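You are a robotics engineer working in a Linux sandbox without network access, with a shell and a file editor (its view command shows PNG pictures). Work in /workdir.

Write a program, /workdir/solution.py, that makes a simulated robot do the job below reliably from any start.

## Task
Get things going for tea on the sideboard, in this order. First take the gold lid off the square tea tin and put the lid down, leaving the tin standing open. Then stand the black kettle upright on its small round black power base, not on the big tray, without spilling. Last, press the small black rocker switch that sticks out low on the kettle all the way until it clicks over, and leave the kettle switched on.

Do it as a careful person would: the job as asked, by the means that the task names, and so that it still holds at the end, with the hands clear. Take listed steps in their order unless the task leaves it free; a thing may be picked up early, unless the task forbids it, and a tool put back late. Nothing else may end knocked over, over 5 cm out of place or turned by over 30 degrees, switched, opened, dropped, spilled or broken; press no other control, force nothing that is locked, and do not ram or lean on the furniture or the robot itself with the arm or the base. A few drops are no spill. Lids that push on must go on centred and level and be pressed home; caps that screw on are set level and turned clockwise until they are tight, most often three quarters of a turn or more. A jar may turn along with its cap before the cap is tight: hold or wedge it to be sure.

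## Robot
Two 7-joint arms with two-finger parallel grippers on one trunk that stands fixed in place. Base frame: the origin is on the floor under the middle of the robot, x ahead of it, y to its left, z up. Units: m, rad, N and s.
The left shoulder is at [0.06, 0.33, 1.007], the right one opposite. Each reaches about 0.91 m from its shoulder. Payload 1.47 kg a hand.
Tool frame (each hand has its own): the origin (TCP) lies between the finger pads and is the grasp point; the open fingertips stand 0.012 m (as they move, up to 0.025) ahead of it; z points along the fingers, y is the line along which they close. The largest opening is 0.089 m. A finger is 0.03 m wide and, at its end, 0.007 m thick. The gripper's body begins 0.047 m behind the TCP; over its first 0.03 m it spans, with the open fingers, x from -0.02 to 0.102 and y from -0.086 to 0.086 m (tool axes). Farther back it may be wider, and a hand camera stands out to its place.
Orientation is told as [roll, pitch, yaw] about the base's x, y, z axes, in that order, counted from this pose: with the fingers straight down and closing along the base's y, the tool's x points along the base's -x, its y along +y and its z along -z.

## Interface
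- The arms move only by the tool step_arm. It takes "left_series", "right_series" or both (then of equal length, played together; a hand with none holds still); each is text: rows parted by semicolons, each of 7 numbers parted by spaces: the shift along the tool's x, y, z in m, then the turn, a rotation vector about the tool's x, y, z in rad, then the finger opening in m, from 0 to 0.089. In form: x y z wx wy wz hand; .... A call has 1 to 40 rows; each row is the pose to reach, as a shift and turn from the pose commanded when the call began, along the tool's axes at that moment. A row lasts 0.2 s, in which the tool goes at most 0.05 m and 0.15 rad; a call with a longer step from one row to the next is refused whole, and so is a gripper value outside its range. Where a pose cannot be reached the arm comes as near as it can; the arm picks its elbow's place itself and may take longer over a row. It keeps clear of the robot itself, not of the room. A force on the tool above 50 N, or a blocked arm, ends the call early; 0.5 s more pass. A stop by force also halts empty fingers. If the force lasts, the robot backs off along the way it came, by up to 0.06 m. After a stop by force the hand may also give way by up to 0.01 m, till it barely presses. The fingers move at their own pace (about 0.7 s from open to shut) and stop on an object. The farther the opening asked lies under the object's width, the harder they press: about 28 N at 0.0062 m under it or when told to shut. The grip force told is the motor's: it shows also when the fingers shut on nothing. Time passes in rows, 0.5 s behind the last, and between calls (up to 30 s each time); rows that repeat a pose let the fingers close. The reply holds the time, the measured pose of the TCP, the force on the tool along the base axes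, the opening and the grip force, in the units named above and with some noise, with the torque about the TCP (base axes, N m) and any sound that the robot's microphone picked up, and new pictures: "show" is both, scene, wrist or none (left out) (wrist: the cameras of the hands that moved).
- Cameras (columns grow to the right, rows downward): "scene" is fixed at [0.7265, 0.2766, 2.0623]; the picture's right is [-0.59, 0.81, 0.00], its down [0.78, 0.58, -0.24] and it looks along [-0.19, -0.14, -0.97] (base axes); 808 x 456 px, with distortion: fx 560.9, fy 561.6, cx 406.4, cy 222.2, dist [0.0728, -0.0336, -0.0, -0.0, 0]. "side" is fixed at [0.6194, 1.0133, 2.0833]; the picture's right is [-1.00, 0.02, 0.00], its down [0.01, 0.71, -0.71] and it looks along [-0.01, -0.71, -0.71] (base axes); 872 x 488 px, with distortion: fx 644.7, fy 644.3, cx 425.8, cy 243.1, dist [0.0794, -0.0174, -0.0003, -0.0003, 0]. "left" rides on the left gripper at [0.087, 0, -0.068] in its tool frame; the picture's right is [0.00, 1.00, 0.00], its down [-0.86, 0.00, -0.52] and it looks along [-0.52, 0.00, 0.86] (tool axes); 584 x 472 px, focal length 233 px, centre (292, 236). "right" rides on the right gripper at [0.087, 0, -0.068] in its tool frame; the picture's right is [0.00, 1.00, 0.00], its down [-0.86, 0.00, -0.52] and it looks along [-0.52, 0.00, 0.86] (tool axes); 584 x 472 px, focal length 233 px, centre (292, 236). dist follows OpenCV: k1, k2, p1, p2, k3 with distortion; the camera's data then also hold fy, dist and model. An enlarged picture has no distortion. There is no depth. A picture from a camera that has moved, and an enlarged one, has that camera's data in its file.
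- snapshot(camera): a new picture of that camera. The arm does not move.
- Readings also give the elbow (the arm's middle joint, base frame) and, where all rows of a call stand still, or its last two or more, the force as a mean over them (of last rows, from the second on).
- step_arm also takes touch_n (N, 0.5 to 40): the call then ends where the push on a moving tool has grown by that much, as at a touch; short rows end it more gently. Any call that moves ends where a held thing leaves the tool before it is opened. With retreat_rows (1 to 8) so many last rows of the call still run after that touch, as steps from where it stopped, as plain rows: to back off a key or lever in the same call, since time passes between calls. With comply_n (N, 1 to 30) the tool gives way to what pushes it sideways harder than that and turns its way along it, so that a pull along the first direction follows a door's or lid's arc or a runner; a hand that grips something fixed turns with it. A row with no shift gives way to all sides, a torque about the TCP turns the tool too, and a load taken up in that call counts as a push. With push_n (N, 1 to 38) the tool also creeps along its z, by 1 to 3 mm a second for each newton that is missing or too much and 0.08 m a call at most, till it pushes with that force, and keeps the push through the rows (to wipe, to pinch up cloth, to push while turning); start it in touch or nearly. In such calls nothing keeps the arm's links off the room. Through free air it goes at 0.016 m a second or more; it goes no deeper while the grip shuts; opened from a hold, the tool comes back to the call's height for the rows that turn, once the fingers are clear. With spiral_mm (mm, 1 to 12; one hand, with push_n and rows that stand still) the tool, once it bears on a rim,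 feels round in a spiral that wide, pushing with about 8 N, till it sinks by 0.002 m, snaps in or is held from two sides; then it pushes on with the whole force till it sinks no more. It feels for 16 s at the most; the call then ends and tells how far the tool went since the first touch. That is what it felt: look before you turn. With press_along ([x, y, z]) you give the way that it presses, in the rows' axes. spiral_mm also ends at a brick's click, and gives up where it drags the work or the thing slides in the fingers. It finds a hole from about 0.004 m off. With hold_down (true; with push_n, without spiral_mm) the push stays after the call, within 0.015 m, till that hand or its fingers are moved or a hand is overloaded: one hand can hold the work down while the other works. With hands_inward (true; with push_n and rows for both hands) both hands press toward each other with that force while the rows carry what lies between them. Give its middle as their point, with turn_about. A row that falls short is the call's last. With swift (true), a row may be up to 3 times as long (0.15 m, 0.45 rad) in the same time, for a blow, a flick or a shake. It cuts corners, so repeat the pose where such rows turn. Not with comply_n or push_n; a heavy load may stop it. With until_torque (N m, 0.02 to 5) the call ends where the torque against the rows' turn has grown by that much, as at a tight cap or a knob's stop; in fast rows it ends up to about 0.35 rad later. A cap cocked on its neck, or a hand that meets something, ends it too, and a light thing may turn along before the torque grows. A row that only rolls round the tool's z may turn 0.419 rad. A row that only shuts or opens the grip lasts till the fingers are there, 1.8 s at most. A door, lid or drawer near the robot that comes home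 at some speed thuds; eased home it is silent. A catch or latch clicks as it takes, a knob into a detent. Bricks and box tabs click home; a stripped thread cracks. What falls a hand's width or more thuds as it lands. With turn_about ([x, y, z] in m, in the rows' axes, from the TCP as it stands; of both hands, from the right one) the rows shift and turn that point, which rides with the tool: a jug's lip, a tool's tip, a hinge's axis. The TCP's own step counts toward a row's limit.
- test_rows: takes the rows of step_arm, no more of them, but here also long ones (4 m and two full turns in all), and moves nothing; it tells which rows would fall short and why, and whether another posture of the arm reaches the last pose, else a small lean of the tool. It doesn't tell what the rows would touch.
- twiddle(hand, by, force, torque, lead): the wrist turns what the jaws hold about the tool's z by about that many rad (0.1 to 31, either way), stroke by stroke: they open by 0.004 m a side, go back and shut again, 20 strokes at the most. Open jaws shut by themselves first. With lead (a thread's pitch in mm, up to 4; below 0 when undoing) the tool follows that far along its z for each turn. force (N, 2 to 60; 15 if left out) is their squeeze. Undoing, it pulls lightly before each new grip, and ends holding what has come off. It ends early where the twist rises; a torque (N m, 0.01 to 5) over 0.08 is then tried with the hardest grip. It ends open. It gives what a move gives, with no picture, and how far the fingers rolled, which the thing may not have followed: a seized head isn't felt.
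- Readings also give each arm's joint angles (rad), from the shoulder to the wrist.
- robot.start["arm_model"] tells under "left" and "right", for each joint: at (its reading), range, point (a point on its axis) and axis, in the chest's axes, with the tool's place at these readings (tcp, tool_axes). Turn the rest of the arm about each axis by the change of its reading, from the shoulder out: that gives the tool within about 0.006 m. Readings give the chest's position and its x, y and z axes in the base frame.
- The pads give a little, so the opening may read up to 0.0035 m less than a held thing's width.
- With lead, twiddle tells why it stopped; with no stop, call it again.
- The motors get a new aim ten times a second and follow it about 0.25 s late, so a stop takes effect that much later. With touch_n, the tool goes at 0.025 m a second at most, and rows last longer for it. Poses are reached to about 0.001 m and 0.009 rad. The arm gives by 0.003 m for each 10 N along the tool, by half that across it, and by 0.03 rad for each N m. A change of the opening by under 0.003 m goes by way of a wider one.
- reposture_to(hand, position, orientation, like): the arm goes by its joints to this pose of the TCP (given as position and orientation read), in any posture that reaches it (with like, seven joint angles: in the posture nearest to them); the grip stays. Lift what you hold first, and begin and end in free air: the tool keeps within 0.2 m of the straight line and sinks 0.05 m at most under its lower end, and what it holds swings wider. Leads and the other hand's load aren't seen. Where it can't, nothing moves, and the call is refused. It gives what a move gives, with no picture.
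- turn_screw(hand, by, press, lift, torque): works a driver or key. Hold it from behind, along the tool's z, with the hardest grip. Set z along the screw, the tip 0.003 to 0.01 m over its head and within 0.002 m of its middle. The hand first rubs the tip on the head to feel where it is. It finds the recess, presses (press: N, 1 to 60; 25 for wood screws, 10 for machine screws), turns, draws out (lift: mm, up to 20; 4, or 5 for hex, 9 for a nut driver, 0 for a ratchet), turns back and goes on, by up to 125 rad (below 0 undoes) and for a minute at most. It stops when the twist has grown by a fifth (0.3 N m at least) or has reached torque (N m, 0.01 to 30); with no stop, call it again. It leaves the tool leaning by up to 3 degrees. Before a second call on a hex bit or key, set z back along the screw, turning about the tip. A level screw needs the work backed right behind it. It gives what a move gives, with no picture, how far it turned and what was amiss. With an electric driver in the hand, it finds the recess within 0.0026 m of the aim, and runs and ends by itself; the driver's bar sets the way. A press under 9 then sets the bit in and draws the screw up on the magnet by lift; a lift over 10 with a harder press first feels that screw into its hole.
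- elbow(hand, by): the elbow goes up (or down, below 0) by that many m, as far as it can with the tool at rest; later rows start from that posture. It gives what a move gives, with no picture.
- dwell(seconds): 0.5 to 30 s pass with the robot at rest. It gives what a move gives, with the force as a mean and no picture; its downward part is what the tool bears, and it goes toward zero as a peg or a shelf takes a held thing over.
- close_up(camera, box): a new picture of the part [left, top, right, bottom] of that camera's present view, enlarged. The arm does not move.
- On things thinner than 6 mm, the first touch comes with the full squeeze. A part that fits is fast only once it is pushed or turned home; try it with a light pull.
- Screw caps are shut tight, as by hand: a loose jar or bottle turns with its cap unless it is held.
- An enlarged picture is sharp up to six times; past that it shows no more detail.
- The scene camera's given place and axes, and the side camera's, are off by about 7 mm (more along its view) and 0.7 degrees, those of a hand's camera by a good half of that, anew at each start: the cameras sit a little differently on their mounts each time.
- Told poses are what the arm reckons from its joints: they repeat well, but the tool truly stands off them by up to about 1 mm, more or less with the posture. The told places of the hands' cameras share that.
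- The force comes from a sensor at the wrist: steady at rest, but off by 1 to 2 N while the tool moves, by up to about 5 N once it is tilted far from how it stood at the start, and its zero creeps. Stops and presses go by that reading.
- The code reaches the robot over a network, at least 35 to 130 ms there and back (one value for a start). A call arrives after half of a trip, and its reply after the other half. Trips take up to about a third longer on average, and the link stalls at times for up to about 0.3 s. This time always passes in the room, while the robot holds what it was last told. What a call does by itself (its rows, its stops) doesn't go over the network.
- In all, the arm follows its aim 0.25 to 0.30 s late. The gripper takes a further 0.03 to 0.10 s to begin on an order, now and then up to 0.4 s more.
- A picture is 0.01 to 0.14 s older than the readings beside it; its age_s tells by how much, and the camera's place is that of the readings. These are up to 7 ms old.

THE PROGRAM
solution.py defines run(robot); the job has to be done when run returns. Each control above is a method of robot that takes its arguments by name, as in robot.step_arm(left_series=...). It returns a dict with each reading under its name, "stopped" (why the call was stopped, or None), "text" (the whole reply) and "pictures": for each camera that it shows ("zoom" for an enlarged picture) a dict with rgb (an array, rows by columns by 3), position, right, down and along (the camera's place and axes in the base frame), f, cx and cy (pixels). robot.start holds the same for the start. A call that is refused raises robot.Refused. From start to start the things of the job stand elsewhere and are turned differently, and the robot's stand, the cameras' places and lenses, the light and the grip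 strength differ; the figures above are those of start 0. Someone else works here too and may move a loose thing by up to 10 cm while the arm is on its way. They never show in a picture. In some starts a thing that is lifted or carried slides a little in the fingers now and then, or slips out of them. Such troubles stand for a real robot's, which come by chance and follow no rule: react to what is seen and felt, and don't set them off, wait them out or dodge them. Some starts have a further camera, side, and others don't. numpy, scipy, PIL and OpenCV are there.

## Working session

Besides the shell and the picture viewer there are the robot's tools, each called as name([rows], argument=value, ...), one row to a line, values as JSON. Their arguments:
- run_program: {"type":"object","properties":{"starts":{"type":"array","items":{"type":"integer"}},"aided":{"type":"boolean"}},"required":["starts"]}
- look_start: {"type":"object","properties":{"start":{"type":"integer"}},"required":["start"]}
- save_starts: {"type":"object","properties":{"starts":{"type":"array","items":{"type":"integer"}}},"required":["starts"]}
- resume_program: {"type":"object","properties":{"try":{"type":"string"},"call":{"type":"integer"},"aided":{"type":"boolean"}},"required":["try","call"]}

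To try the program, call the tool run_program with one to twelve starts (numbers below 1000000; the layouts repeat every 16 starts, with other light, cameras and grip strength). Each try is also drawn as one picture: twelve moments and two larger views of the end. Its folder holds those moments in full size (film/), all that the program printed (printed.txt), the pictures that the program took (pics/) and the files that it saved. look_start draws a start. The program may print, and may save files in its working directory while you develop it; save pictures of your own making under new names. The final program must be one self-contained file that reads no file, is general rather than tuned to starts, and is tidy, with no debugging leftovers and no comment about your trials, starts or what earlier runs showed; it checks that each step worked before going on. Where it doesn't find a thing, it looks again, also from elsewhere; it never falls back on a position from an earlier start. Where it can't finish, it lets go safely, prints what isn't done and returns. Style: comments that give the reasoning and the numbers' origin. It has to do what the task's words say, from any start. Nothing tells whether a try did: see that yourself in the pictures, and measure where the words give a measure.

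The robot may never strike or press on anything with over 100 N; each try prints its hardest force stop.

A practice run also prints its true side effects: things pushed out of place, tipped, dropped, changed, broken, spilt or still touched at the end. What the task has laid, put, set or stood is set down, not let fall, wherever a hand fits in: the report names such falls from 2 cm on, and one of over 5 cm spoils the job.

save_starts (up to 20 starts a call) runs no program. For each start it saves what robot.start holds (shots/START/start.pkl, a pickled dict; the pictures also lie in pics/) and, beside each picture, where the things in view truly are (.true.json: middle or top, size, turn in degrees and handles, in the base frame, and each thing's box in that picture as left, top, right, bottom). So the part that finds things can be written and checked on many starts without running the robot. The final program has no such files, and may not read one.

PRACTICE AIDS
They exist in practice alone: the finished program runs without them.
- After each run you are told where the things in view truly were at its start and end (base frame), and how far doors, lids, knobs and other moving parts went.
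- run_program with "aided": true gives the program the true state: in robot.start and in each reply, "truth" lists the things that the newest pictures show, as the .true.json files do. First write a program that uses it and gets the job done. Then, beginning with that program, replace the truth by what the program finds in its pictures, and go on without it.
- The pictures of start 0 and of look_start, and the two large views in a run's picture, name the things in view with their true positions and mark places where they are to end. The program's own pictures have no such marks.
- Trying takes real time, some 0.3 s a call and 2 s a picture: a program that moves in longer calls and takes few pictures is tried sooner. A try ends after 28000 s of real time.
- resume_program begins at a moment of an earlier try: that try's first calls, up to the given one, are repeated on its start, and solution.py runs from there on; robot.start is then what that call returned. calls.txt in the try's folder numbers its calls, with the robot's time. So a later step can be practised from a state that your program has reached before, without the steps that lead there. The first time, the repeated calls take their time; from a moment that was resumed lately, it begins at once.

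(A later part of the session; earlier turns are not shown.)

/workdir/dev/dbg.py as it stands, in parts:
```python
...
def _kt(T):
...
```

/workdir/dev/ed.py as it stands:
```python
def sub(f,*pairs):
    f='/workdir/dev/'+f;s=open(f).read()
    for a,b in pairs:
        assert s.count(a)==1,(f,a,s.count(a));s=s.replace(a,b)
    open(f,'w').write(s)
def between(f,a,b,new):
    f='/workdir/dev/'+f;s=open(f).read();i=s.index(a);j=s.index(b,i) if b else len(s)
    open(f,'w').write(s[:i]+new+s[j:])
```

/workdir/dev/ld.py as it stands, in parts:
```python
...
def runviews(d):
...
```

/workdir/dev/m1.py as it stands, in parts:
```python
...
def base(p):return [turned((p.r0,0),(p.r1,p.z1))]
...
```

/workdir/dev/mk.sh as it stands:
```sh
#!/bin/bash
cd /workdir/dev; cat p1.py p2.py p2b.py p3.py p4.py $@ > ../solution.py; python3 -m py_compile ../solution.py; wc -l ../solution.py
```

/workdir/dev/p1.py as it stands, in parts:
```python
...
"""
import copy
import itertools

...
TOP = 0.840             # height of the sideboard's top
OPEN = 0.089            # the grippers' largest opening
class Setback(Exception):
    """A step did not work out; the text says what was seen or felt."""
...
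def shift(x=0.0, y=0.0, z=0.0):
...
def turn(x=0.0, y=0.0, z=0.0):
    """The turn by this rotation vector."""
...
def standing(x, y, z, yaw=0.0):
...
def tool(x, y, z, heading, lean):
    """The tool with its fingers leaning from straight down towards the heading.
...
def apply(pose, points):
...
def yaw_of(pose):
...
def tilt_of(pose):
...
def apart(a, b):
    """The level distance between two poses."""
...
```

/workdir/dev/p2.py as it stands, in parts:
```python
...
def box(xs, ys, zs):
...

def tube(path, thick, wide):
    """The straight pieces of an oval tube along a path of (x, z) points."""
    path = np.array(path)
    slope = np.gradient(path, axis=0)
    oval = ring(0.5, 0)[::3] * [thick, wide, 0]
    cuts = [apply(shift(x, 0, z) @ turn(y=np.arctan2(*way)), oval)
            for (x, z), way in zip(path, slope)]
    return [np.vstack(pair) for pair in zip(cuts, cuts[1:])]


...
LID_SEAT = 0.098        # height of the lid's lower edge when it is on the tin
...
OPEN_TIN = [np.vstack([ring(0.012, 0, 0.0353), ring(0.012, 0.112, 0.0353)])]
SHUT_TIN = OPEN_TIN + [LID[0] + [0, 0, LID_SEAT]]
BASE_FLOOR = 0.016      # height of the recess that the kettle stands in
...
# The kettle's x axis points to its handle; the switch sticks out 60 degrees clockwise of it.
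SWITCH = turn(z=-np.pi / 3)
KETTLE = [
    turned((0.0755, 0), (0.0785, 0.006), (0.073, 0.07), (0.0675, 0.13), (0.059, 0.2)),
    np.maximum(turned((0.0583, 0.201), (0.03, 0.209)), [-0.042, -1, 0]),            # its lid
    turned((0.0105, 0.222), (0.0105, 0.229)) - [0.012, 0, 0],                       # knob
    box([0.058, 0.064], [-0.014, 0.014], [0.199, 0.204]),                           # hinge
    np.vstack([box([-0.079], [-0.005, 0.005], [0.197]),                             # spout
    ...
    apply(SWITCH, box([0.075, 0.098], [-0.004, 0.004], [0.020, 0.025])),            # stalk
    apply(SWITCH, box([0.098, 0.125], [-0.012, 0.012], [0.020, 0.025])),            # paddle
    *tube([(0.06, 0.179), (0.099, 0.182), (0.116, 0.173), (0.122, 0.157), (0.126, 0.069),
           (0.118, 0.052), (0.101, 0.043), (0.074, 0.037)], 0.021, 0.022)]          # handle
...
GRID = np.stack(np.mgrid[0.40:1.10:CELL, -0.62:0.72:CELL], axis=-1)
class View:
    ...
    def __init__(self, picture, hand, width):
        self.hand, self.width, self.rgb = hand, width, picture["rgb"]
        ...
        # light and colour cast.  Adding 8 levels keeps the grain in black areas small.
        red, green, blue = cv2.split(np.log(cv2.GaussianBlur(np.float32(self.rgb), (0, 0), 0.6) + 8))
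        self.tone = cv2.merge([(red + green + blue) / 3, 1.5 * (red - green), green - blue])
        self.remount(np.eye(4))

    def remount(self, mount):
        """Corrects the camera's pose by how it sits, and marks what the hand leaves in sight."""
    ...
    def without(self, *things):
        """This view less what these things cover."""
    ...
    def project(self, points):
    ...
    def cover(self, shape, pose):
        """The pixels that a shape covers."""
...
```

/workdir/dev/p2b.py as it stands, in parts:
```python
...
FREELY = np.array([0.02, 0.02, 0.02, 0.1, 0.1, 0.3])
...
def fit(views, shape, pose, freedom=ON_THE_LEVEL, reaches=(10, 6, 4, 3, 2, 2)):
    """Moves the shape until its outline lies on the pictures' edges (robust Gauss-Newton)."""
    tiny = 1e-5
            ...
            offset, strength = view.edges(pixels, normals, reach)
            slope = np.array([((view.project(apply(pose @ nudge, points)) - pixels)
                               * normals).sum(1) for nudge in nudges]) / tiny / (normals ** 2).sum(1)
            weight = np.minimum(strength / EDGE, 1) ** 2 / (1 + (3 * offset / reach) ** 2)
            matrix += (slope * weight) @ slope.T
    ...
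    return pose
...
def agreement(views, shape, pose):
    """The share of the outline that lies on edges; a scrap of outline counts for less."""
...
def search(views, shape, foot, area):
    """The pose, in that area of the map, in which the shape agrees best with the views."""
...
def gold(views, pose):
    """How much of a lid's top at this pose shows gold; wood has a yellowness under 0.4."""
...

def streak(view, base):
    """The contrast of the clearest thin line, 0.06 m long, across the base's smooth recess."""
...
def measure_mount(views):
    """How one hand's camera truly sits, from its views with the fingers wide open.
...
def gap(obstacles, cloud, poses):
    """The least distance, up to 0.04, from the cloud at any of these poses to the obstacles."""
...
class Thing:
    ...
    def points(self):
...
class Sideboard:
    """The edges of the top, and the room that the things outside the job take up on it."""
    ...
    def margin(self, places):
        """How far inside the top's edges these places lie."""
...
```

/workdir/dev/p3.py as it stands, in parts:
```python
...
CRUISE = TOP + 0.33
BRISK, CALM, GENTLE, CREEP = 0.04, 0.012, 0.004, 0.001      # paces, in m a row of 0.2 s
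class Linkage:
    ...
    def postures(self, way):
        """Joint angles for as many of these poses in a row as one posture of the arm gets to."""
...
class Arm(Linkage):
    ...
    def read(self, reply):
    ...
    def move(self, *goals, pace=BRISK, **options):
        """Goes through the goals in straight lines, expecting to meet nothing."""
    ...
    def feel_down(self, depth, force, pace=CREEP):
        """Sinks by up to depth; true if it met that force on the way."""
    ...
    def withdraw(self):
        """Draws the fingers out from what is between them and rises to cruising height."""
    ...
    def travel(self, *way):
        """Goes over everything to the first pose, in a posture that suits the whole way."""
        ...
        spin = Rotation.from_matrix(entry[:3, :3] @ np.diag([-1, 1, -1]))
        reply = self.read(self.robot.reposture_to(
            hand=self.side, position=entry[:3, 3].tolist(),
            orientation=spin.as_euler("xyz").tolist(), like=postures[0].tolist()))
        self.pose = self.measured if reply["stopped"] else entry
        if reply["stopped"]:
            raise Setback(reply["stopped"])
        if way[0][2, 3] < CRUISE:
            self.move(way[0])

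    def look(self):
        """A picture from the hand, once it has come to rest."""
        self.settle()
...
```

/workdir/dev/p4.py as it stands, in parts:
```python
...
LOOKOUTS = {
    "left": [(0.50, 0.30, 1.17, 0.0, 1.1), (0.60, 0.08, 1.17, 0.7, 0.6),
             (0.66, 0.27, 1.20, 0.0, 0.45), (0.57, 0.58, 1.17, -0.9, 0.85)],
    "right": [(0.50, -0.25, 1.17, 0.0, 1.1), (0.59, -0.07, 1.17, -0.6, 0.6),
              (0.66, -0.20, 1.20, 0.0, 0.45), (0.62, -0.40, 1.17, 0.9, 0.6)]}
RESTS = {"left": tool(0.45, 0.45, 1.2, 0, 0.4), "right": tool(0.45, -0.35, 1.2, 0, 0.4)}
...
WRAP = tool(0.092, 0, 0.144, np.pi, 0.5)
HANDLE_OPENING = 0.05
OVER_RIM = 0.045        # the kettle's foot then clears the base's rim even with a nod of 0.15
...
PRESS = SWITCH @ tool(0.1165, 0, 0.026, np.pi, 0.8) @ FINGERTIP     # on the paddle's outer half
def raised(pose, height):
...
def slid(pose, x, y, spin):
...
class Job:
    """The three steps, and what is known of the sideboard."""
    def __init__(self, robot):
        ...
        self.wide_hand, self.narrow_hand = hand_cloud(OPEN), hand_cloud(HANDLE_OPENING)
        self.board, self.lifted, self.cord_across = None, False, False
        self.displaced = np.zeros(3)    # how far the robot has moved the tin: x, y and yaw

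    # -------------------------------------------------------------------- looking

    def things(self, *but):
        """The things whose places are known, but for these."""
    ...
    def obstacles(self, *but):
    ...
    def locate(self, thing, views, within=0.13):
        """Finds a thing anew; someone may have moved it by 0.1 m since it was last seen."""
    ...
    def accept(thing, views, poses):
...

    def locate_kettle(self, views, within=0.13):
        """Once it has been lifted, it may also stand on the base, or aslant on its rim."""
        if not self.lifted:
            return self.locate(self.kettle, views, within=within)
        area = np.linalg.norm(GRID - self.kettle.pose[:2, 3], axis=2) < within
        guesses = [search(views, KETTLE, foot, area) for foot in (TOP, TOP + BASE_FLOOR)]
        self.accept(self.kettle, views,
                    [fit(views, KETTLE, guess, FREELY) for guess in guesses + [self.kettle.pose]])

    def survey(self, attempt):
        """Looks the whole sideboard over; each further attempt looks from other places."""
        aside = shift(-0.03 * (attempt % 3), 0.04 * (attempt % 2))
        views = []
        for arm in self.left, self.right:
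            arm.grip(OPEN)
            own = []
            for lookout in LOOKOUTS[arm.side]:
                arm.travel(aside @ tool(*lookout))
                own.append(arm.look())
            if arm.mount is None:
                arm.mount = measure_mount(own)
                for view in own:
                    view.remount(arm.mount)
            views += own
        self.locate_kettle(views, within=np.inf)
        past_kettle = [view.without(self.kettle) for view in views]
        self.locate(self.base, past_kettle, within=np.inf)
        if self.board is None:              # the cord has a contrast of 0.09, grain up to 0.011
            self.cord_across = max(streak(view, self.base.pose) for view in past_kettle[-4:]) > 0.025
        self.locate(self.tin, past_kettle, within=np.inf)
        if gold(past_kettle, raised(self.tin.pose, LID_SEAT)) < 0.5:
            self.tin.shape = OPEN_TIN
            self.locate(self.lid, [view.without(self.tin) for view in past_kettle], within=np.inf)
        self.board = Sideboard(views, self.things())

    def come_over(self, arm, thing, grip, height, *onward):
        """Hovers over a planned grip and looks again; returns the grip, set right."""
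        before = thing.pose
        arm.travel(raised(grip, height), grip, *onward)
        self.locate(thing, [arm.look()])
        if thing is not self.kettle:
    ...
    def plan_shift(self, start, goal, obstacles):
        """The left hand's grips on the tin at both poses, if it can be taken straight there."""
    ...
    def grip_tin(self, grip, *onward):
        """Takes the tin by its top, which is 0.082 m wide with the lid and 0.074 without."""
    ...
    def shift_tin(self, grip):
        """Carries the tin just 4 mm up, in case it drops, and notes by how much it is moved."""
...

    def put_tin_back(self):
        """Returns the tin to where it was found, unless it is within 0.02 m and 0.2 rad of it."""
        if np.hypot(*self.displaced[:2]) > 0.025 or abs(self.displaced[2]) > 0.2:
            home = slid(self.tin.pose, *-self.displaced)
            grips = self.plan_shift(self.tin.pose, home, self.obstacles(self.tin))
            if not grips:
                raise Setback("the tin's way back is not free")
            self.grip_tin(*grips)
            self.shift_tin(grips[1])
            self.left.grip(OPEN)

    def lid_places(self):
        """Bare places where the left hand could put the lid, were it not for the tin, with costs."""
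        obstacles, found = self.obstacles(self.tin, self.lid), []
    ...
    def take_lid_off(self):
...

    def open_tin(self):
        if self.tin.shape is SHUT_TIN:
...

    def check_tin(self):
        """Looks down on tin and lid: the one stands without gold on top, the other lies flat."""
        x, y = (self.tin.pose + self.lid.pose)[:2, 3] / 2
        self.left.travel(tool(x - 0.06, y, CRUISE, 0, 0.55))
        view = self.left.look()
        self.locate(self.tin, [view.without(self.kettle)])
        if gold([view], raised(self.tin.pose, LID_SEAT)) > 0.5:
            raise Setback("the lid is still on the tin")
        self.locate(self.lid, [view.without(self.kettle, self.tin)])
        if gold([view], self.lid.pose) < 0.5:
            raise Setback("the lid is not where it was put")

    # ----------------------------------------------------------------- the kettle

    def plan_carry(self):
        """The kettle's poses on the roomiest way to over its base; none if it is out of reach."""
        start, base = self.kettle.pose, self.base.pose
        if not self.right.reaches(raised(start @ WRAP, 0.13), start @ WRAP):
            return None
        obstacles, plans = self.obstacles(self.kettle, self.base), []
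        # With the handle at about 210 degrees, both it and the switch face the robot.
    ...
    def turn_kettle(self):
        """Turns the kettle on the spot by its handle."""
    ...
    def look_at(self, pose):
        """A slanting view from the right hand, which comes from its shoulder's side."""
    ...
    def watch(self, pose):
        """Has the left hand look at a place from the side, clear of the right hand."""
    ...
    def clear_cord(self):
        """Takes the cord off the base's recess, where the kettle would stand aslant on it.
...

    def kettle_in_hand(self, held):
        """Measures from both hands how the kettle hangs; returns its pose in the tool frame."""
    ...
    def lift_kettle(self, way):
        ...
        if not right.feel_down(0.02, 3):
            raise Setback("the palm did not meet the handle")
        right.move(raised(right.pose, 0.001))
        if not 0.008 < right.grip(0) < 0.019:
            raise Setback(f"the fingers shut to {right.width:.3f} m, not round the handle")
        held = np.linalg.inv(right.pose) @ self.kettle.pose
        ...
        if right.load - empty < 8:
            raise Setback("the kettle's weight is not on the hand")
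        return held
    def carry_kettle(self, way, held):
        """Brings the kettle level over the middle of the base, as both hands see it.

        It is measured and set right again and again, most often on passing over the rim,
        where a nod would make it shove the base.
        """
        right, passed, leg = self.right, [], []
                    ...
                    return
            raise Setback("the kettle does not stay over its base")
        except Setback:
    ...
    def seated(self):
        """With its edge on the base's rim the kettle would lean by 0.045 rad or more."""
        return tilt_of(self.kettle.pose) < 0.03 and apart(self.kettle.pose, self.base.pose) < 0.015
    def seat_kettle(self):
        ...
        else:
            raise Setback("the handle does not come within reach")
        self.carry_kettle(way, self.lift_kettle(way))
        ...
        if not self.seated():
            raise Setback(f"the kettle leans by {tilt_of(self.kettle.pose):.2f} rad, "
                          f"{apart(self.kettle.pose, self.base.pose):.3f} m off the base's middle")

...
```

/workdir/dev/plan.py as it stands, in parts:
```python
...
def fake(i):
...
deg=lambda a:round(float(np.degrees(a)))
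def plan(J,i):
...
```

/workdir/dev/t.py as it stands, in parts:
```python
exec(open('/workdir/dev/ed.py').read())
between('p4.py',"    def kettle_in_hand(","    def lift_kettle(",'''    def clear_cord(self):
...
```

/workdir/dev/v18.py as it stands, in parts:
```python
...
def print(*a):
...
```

View /workdir/dev/a.jpg

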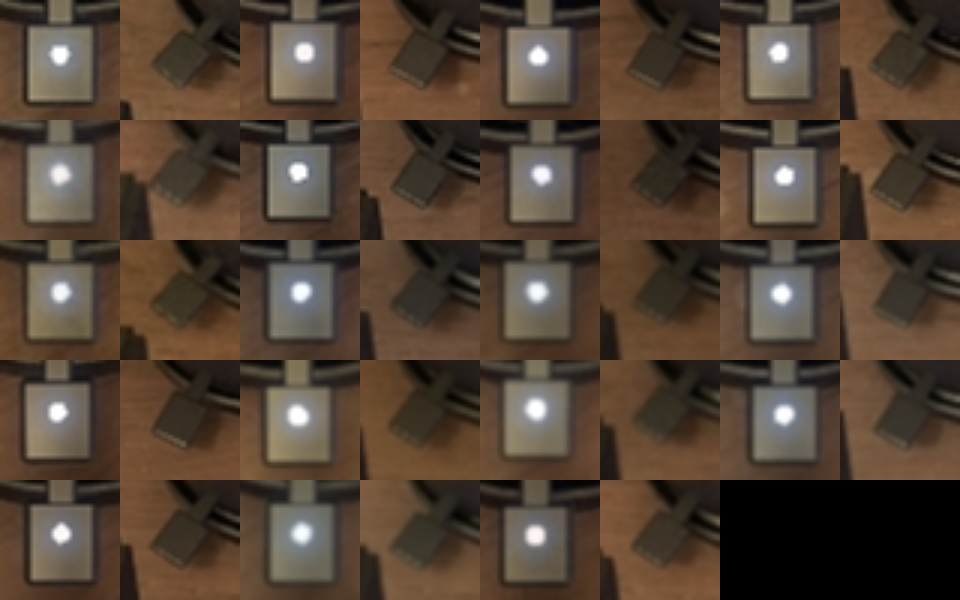

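```bash
cd /workdir/dev; mkdir -p bak; cp p*.py bak/; cat > e1.py <<'E'
exec(open('/workdir/dev/ed.py').read())
sub('p2.py',("SWITCH = turn(z=-np.pi / 3)\n","SWITCH = turn(z=-np.pi / 3)\nPADDLE = apply(SWITCH, box([0.098, 0.125], [-0.012, 0.012], [0.020, 0.025]))\n"),
("""    apply(SWITCH, box([0.098, 0.125], [-0.012, 0.012], [0.020, 0.025])),            # paddle
""","    PADDLE,\n"),
("""def tube(path, thick, wide):
    \"\"\"The straight pieces of an oval tube along a path of (x, z) points.\"\"\"
    path = np.array(path)
    slope = np.gradient(path, axis=0)
""","""def tube(spine, thick, wide):
    \"\"\"The straight pieces of an oval tube through these (x, z) points.\"\"\"
    slope = np.gradient(spine, axis=0)
"""),("zip(path, slope)","zip(spine, slope)"),
("""        red, green, blue = cv2.split(np.log(cv2.GaussianBlur(np.float32(self.rgb), (0, 0), 0.6) + 8))
""","""        smooth = cv2.GaussianBlur(np.float32(self.rgb), (0, 0), 0.6)
        red, green, blue = cv2.split(np.log(smooth + 8))
"""))
sub('p2b.py',("""            slope = np.array([((view.project(apply(pose @ nudge, points)) - pixels)
                               * normals).sum(1) for nudge in nudges]) / tiny / (normals ** 2).sum(1)
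""","""            moves = np.array([view.project(apply(pose @ nudge, points)) for nudge in nudges])
            slope = ((moves - pixels) * normals).sum(2) / (normals ** 2).sum(1) / tiny
"""),
("def streak(view, base):",'''def lit(view, kettle):
    """Whether the lamp in the switch shines: it is some 30 white pixels on a dark paddle."""
    paddle = view.cover([PADDLE, PADDLE - [0, 0, 0.009]], kettle)       # up, and pressed down
    return np.sum(view.rgb[paddle > 0, 2] > 180) > 8


def streak(view, base):'''))
sub('p3.py',("""        reply = self.read(self.robot.reposture_to(
            hand=self.side, position=entry[:3, 3].tolist(),
            orientation=spin.as_euler("xyz").tolist(), like=postures[0].tolist()))
        self.pose = self.measured if reply["stopped"] else entry
        if reply["stopped"]:
            raise Setback(reply["stopped"])
""","""        try:
            reply = self.read(self.robot.reposture_to(
                hand=self.side, position=entry[:3, 3].tolist(),
                orientation=spin.as_euler("xyz").tolist(), like=postures[0].tolist()))
        except self.robot.Refused:      # no way by the joints; the straight one may still do
            self.move(entry)
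        else:
            self.pose = self.measured if reply["stopped"] else entry
            if reply["stopped"]:
                raise Setback(reply["stopped"])
"""))

between('p4.py',"        self.board, self.lifted, self.cord_across","    # -------------------------------------------------------------------- looking",
'''        self.board = None
        self.displaced = np.zeros(3)    # how far the robot has moved the tin: x, y and yaw
        self.cord_across = False        # whether the cord lies across the base
        self.lifted = False             # whether the kettle has ever left the sideboard's top
        self.held = None                # the kettle's pose in the right tool's frame, while held
        self.unpowered = False          # whether its lamp stayed dark since it was set down

''')
between('p4.py',"    def locate_kettle(","    def come_over(",
'''    def locate_kettle(self, views, within=0.13):
        """Once it has been lifted, it may also stand on the base, or aslant on its rim."""
        kettle = self.kettle
        if not self.lifted:
            self.locate(kettle, views, within=within)
            return
        area = np.linalg.norm(GRID - kettle.pose[:2, 3], axis=2) < within
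        guesses = [search(views, KETTLE, foot, area) for foot in (TOP, TOP + BASE_FLOOR)]
        self.accept(kettle, views,
                    [fit(views, KETTLE, guess, FREELY) for guess in guesses + [kettle.pose]])
        for foot in TOP, TOP + BASE_FLOOR:      # what is within the fit's noise of flat is flat
            if tilt_of(kettle.pose) < 0.03 and abs(kettle.pose[2, 3] - foot) < 0.008:
                flat = standing(*kettle.pose[:2, 3], foot, yaw_of(kettle.pose))
                kettle.pose = fit(views, KETTLE, flat)

    def locate_lid(self, views, within=0.13):
        """Tells by its gold whether the lid is on the tin, and looks for it if it is not."""
        on_tin = gold(views, raised(self.tin.pose, LID_SEAT)) > 0.5
        self.tin.shape = SHUT_TIN if on_tin else OPEN_TIN
        if not on_tin:
            views = [view.without(self.tin) for view in views]
            with contextlib.suppress(Setback):
                self.locate(self.lid, views, within=within)
                if gold(views, self.lid.pose) > 0.5:
                    return
        self.lid.pose = None

    def survey(self, attempt):
        """Looks the whole sideboard over; each further attempt looks from other places."""
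        aside = shift(-0.03 * (attempt % 3), 0.04 * (attempt % 2))
        views = []
        for arm in self.left, self.right:
            arm.grip(OPEN)
            own = []
            for lookout in LOOKOUTS[arm.side]:
                arm.travel(aside @ tool(*lookout))
                own.append(arm.look())
            if arm.mount is None:
                arm.mount = measure_mount(own)
                for view in own:
                    view.remount(arm.mount)
            views += own
        self.locate_kettle(views, within=np.inf)
        past_kettle = [view.without(self.kettle) for view in views]
        self.locate(self.base, past_kettle, within=np.inf)
        if self.board is None:              # the cord has a contrast of 0.09, grain up to 0.011
            contrast = max(streak(view, self.base.pose) for view in past_kettle[-4:])
            self.cord_across = contrast > 0.025
        self.locate(self.tin, past_kettle, within=np.inf)
        self.locate_lid(past_kettle, within=np.inf)
        self.board = Sideboard(views, self.things())

''')
sub('p1.py',("import copy\n","import contextlib\nimport copy\n"))
between('p4.py',"    def put_tin_back(","    def lid_places(",
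'''    def put_tin_back(self):
        """Returns the tin to where it was found, or as near to there as is free."""
        for share in 1, 0.85, 0.7:
            home = slid(self.tin.pose, *-share * self.displaced)
            grips = self.plan_shift(self.tin.pose, home, self.obstacles(self.tin))
            if grips:
                self.grip_tin(*grips)
                self.shift_tin(grips[1])
                self.left.grip(OPEN)
                return
        print("The tin stays where it was opened: its way back is not free.")

''')
between('p4.py',"    def open_tin(","    # ----------------------------------------------------------------- the kettle",
'''    def check_tin(self):
        """Looks down on tin and lid: the one stands without gold on top, the other lies flat."""
        x, y = np.mean([thing.pose[:2, 3] for thing in self.things(self.kettle, self.base)], 0)
        self.left.travel(tool(min(x - 0.06, 0.7), y, CRUISE, 0, 0.55))
        views = [self.left.look().without(self.kettle)]
        self.locate(self.tin, views)
        self.locate_lid(views)
        if self.lid.pose is None:
            raise Setback("the lid does not lie where it was put")

    def open_tin(self):
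        if self.tin.shape is SHUT_TIN:
            self.take_lid_off()
            self.check_tin()
        # Half of the 0.05 m and 30 degrees by which a thing may end out of place.
        if np.hypot(*self.displaced[:2]) > 0.025 or abs(self.displaced[2]) > 0.26:
            self.put_tin_back()
            self.check_tin()

''')
between('p4.py',"    def kettle_in_hand(",None,
'''    def measure_hold(self):
        """Measures from both hands how the kettle hangs in the right one; returns the views."""
        views, poses = [self.right.look(), self.left.look()], []
        if self.right.width < 0.008:
            self.held = None
            raise Setback("the kettle has slipped out of the fingers")
        # Where it gives in the grip, it nods about the line between the fingertips.
        for nod in sorted(np.arange(-0.45, 0.12, 0.05), key=abs):
            guess = self.right.measured @ turn(y=nod) @ self.held
            poses.append(fit(views, KETTLE, guess, FREELY, (12, 8, 6, 4, 3, 2, 2)))
            if agreement(views, KETTLE, poses[-1]) > 0.72:
                break
        self.accept(self.kettle, views, poses)
        self.held = np.linalg.inv(self.right.measured) @ self.kettle.pose
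        return views

    def bring_kettle(self, *poses, pace=2 * GENTLE):
        """Moves the held kettle through these poses, slowly enough not to slop the water."""
        self.right.move(*[pose @ np.linalg.inv(self.held) for pose in poses], pace=pace)
        self.kettle.pose = self.right.pose @ self.held

    def lift_kettle(self, way):
        """Takes the kettle up by its handle, to the first pose of the way."""
        right = self.right
        self.watch(self.kettle.pose)
        right.grip(HANDLE_OPENING)
        grip = self.come_over(right, self.kettle, self.kettle.pose @ WRAP, 0.13, way[-1] @ WRAP)
        right.move(raised(grip, 0.075), pace=CALM)
        right.move(raised(grip, 0.012), pace=GENTLE, touch_n=6)
        empty = right.load
        if not right.feel_down(0.02, 3):
            raise Setback("the palm did not meet the handle")
        right.move(raised(right.pose, 0.001))
        if not 0.008 < right.grip(0) < 0.019:
            raise Setback(f"the fingers shut to {right.width:.3f} m, not round the handle")
        # The grip gives by about 0.09 rad under the load; the wrist turns up by as much.
        self.held = turn(y=-0.09) @ np.linalg.inv(right.pose) @ self.kettle.pose
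        self.lifted = True
        right.move(raised(right.pose, 0.025) @ turn(y=0.09), pace=GENTLE)
        for _ in range(3):
            self.measure_hold()
            if right.load - empty > 10:         # it weighs 13 N
                return
            self.bring_kettle(way[0], pace=GENTLE)
        raise Setback("the kettle's weight is not on the hand")

    def carry_kettle(self, way):
        """Brings the kettle level over the middle of the base, as both hands see it.

        It is measured and set right again and again, most often on passing over the rim,
        where a nod would make it shove the base.
        """
        passed, leg = [], []
        try:
            for pose in way:
                leg.append(pose)
                if len(leg) == 4 or apart(pose, self.base.pose) < 0.2:
                    self.bring_kettle(*leg)
                    passed, leg = passed + leg, []
                    self.measure_hold()
            self.watch(self.base.pose)
            for _ in range(8):
                views = [view.without(self.kettle) for view in self.measure_hold()]
                self.locate(self.base, views)
                off, tilt = apart(self.kettle.pose, self.base.pose), tilt_of(self.kettle.pose)
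                height = 0.034 if off < 0.03 else OVER_RIM
                self.bring_kettle(standing(*self.base.pose[:2, 3], TOP + height, yaw_of(way[-1])),
                                  pace=GENTLE)
                if off < 0.006 and tilt < 0.03:
                    return
            raise Setback("the kettle does not stay over its base")
        except Setback:
            if self.right.width > 0.008:        # still held: back to where it can be stood flat
                self.bring_kettle(*[pose for pose in passed[::-1] if apart(pose, way[-1]) < 0.22])
            raise

    def set_kettle_down(self):
        """Lowers the kettle upright until most of its weight is borne, and lets go of it."""
        right, pose = self.right, self.right.pose @ self.held
        if tilt_of(pose) > 0.01:
            self.bring_kettle(standing(*pose[:3, 3], yaw_of(pose)), pace=GENTLE)
        self.held = None
        if not right.feel_down(pose[2, 3] - TOP + 0.008, 9):
            raise Setback("the kettle was not felt to land")
        self.kettle.pose[2, 3] = TOP + BASE_FLOOR
        right.grip(HANDLE_OPENING)
        right.move(raised(right.pose, 0.09), pace=CALM)

    def seated(self):
        """With its edge on the base's rim the kettle would lean by 0.045 rad or more."""
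        return tilt_of(self.kettle.pose) < 0.03 and apart(self.kettle.pose, self.base.pose) < 0.015

    def seat_kettle(self):
        if self.seated() and not self.unpowered:
            return
        if self.cord_across:
            self.clear_cord()
        for _ in range(4):
            way = self.plan_carry()
            if way:
                break
            self.turn_kettle()
        else:
            raise Setback("the handle does not come within reach")
        self.lift_kettle(way)
        self.carry_kettle(way)
        self.set_kettle_down()
        self.unpowered = False
        self.locate_kettle([self.look_at(self.base.pose), self.left.look()])
        if not self.seated():
            raise Setback(f"the kettle leans by {tilt_of(self.kettle.pose):.2f} rad, "
                          f"{apart(self.kettle.pose, self.base.pose):.3f} m off the base's middle")

    # ----------------------------------------------------------------- the switch

    def switch_on(self):
        """Presses the paddle down to its stop with the shut fingers, and sees the lamp come on."""
        right = self.right
        self.left.travel(RESTS["left"])
        right.withdraw()
        right.grip(0)
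        hover = raised(self.kettle.pose @ PRESS, 0.03) @ shift(z=-0.08)
        right.travel(hover, self.kettle.pose @ PRESS)
        view = right.look()
        for force in 6, 10:
            if not lit(view, self.kettle.pose):
                press = self.confirm(self.kettle, view) @ self.kettle.pose @ PRESS
        return

E
python3 e1.py; tail -30 p4.py
```

```text
        # It clicks once as it goes over, and again if it springs back.
        if right.heard.count("click") != 1:
            raise Setback(f"the switch clicked {right.heard.count('click')} times")
        right.travel(RESTS["right"])

    def let_go(self):
        """Sets down what is held, and takes both hands out of the way."""
        for arm in self.right, self.left:
            if arm.opening == 0 and arm.width > 0.005:
                arm.feel_down(0.15, 4, 2 * CREEP)
            arm.grip(OPEN if arm.width > 0.055 else HANDLE_OPENING)
            arm.travel(RESTS[arm.side])


def run(robot):
    job = Job(robot)
    steps = [("open the tea tin", job.open_tin),
             ("stand the kettle on its base", job.seat_kettle),
             ("switch the kettle on", job.switch_on)]
    for attempt in range(4):
        try:
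            job.survey(attempt)
            while steps:
                steps[0][1]()
                print("Done:", steps.pop(0)[0])
            return
        except (Setback, robot.Refused) as trouble:
            print(f"Trying to {steps[0][0]}: {trouble}")
            job.let_go()
    print("Not done:", "; ".join(name for name, _ in steps))  File "/workdir/dev/e1.py", line 147
    '''    def measure_hold(self):
    ^
SyntaxError: unterminated triple-quoted string literal (detected at line 275)
```

```bash
cd /workdir/dev; python3 - <<'E'
s=open('e1.py').read()
i=s.index("    def switch_on(self):")
s=s[:i]+'''    def switch_on(self):
        """Presses the paddle down to its stop with the shut fingers, until the lamp is lit."""
        right, kettle = self.right, self.kettle
        self.left.travel(RESTS["left"])
        right.withdraw()
        right.grip(0)
        hover = raised(kettle.pose @ PRESS, 0.03) @ shift(z=-0.08)
        right.travel(hover, kettle.pose @ PRESS)
        forces, view = [6, 10], right.look()        # it clicks over well below either
        while not lit(view, kettle.pose):
            if not forces:
                self.unpowered = True
                raise Setback("the lamp stays dark")
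            self.accept(kettle, [view], [fit([view], KETTLE, kettle.pose)])
            press = kettle.pose @ PRESS
            right.move(raised(press, 0.03), pace=CALM)
            right.move(raised(press, 0.008), pace=GENTLE, touch_n=5)
            right.feel_down(0.028, forces.pop(0))
            right.move(raised(press, 0.03), hover, pace=CALM)
            view = right.look()

    def let_go(self):
        """Sets down what is held and takes the hands out of the way, each as far as it can."""
        with contextlib.suppress(*self.troubles):
            if self.held is not None and self.right.width > 0.008:
                self.set_kettle_down()
        self.held = None
        for arm in self.right, self.left:
            with contextlib.suppress(*self.troubles):
                if arm.opening == 0 and arm.width > 0.005:
                    arm.feel_down(0.15, 4, 2 * CREEP)
                arm.grip(OPEN if arm.width > 0.055 else HANDLE_OPENING)
                arm.travel(RESTS[arm.side])


def run(robot):
    """Does the steps in order.  After a setback it looks everything over and goes through
    them again; each one passes over what is seen to be done."""
    job = Job(robot)
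    steps = [("open the tea tin", job.open_tin),
             ("stand the kettle on its base", job.seat_kettle),
             ("switch the kettle on", job.switch_on)]
    to_do = list(steps)
    for attempt in range(8):
        try:
            job.survey(attempt)
            to_do = list(steps)
            for _, step in steps:
                step()
                to_do.pop(0)
        except job.troubles as trouble:
            print(f"Trying to {to_do[0][0]}: {trouble}")
        job.let_go()
        if not to_do:
            break
    missing = [name for name, _ in to_do]
    if job.tin.shape is OPEN_TIN and job.lid.pose is None:
        missing.insert(0, "put the lid down (it is not in sight)")
    print("Not done: " + "; ".join(missing) if missing else "The tin is open and the kettle is on.")
\'\'\')
sub('p4.py',("        self.board = None\\n","        self.troubles = Setback, robot.Refused, ValueError      # the last: a fit with no data\\n        self.board = None\\n"))
sub('p3.py',("        self.opening, self.mount, self.heard = OPEN, None, \\"\\"\\n","        self.opening, self.mount = OPEN, None\\n"),("        self.heard += str(reply.get(\\"heard\\") or \\"\\")\\n",""))
s=open('/workdir/dev/dbg.py').read().replace('kettle_in_hand','measure_hold').replace('lift_kettle carry','lift_kettle set_kettle_down carry');open('/workdir/dev/dbg.py','w').write(s)
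'''
open('e1.py','w').write(s)
E
python3 e1.py; ./mk.sh dbg.py; cat > t_lamp.py <<'E'
exec(open('/workdir/dev/ld.py').read())
for d in sorted(glob.glob('/workdir/runs/01[6-8]*')+glob.glob('/workdir/runs/024*')):
    d=os.path.basename(d)
    if 'Done: switch' not in open(f'/workdir/runs/{d}/printed.txt').read():continue
    V=runviews(d);v=V[-1];K=_kt(v.truth)
    P=fit([v],KETTLE,K@shift(0.002,0.002))
    print(d,lit(v,K),lit(V[-3],K),'%.2f'%agreement([v],KETTLE,P),((P-K)@PRESS)[:3,3]*1000,['%.2f'%agreement([v],KETTLE,fit([v],KETTLE,K@shift(*s))) for s in((0.03,0),(0,0.03),(-0.05,0),(0,-0.08))])
E
timeout 400 python3 t_lamp.py
```

```text
1368 ../solution.py
016_start14 True False 0.84 [0.36 0.43 0.  ] ['0.34', '0.38', '0.19', '0.22']
016_start4 True False 0.83 [ 0.6  -0.52  0.  ] ['0.43', '0.34', '0.38', '0.21']
016_start7 True False 0.84 [0.78 1.03 0.  ] ['0.41', '0.35', '0.35', '0.17']
017_start0 True False 0.81 [0.98 1.11 0.  ] ['0.39', '0.40', '0.38', '0.19']
017_start1 True False 0.82 [ 0.11 -0.03  0.  ] ['0.39', '0.43', '0.31', '0.21']
017_start15 True False 0.80 [1.37 1.05 0.  ] ['0.35', '0.40', '0.27', '0.20']
017_start2 True False 0.86 [-0.3  -0.09 -0.  ] ['0.25', '0.42', '0.32', '0.20']
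017_start3 True False 0.86 [-0.35 -0.09  0.  ] ['0.32', '0.55', '0.17', '0.19']
017_start5 True False 0.83 [ 0.87  0.44 -0.  ] ['0.36', '0.38', '0.34', '0.20']
017_start8 True False 0.87 [ 0.22 -0.48 -0.  ] ['0.34', '0.37', '0.31', '0.20']
017_start9 True False 0.81 [ 0.74  0.77 -0.  ] ['0.32', '0.36', '0.30', '0.17']
018_start10 True False 0.81 [ 0.8  -0.12 -0.  ] ['0.26', '0.40', '0.26', '0.17']
018_start11 True False 0.80 [0.93 0.2  0.  ] ['0.26', '0.44', '0.23', '0.18']
018_start16 True False 0.82 [0.83 1.4  0.  ] ['0.37', '0.36', '0.34', '0.19']
018_start28 True False 0.83 [ 1.22  0.06 -0.  ] ['0.32', '0.37', '0.30', '0.18']
024_start10 True False 0.81 [ 0.7  -0.19 -0.  ] ['0.35', '0.43', '0.23', '0.15']
024_start11 True False 0.78 [ 0.45 -0.02 -0.  ] ['0.29', '0.42', '0.31', '0.19']
024_start27 True False 0.77 [0.12 0.39 0.  ] ['0.36', '0.39', '0.26', '0.15']
024_start43 True False 0.82 [0.81 1.83 0.  ] ['0.27', '0.40', '0.33', '0.23']
```

```bash
cd /workdir/dev; cat > plan2.py <<'E'
exec(open('/workdir/dev/plan.py').read().split("if __name__")[0])
rng=np.random.default_rng(int(sys.argv[1]))
for n in range(int(sys.argv[2])):
    i=n%16;J=fake(i);name=['tin','kettle','base'][(n//16)%3];t=getattr(J,name);p0=t.pose
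    for k in range(200):
        a=rng.uniform(0,7);r=rng.uniform(0.05,0.1);p=slid(p0,r*np.cos(a),r*np.sin(a),rng.uniform(-.4,.4))
        if gap(J.obstacles(t),t.cloud,[p])>0.015 and J.board.margin(p[:3,3])>dict(tin=.055,kettle=.085,base=.09)[name]:break
    else:continue
    t.pose=p;print(name,np.round(p[:2,3],3).tolist(),deg(yaw_of(p)),end=' | ');plan(J,i)
E
(timeout 3000 python3 plan2.py 1 192 > plan2.txt 2>&1 &) ; echo started
```

```text
started
```

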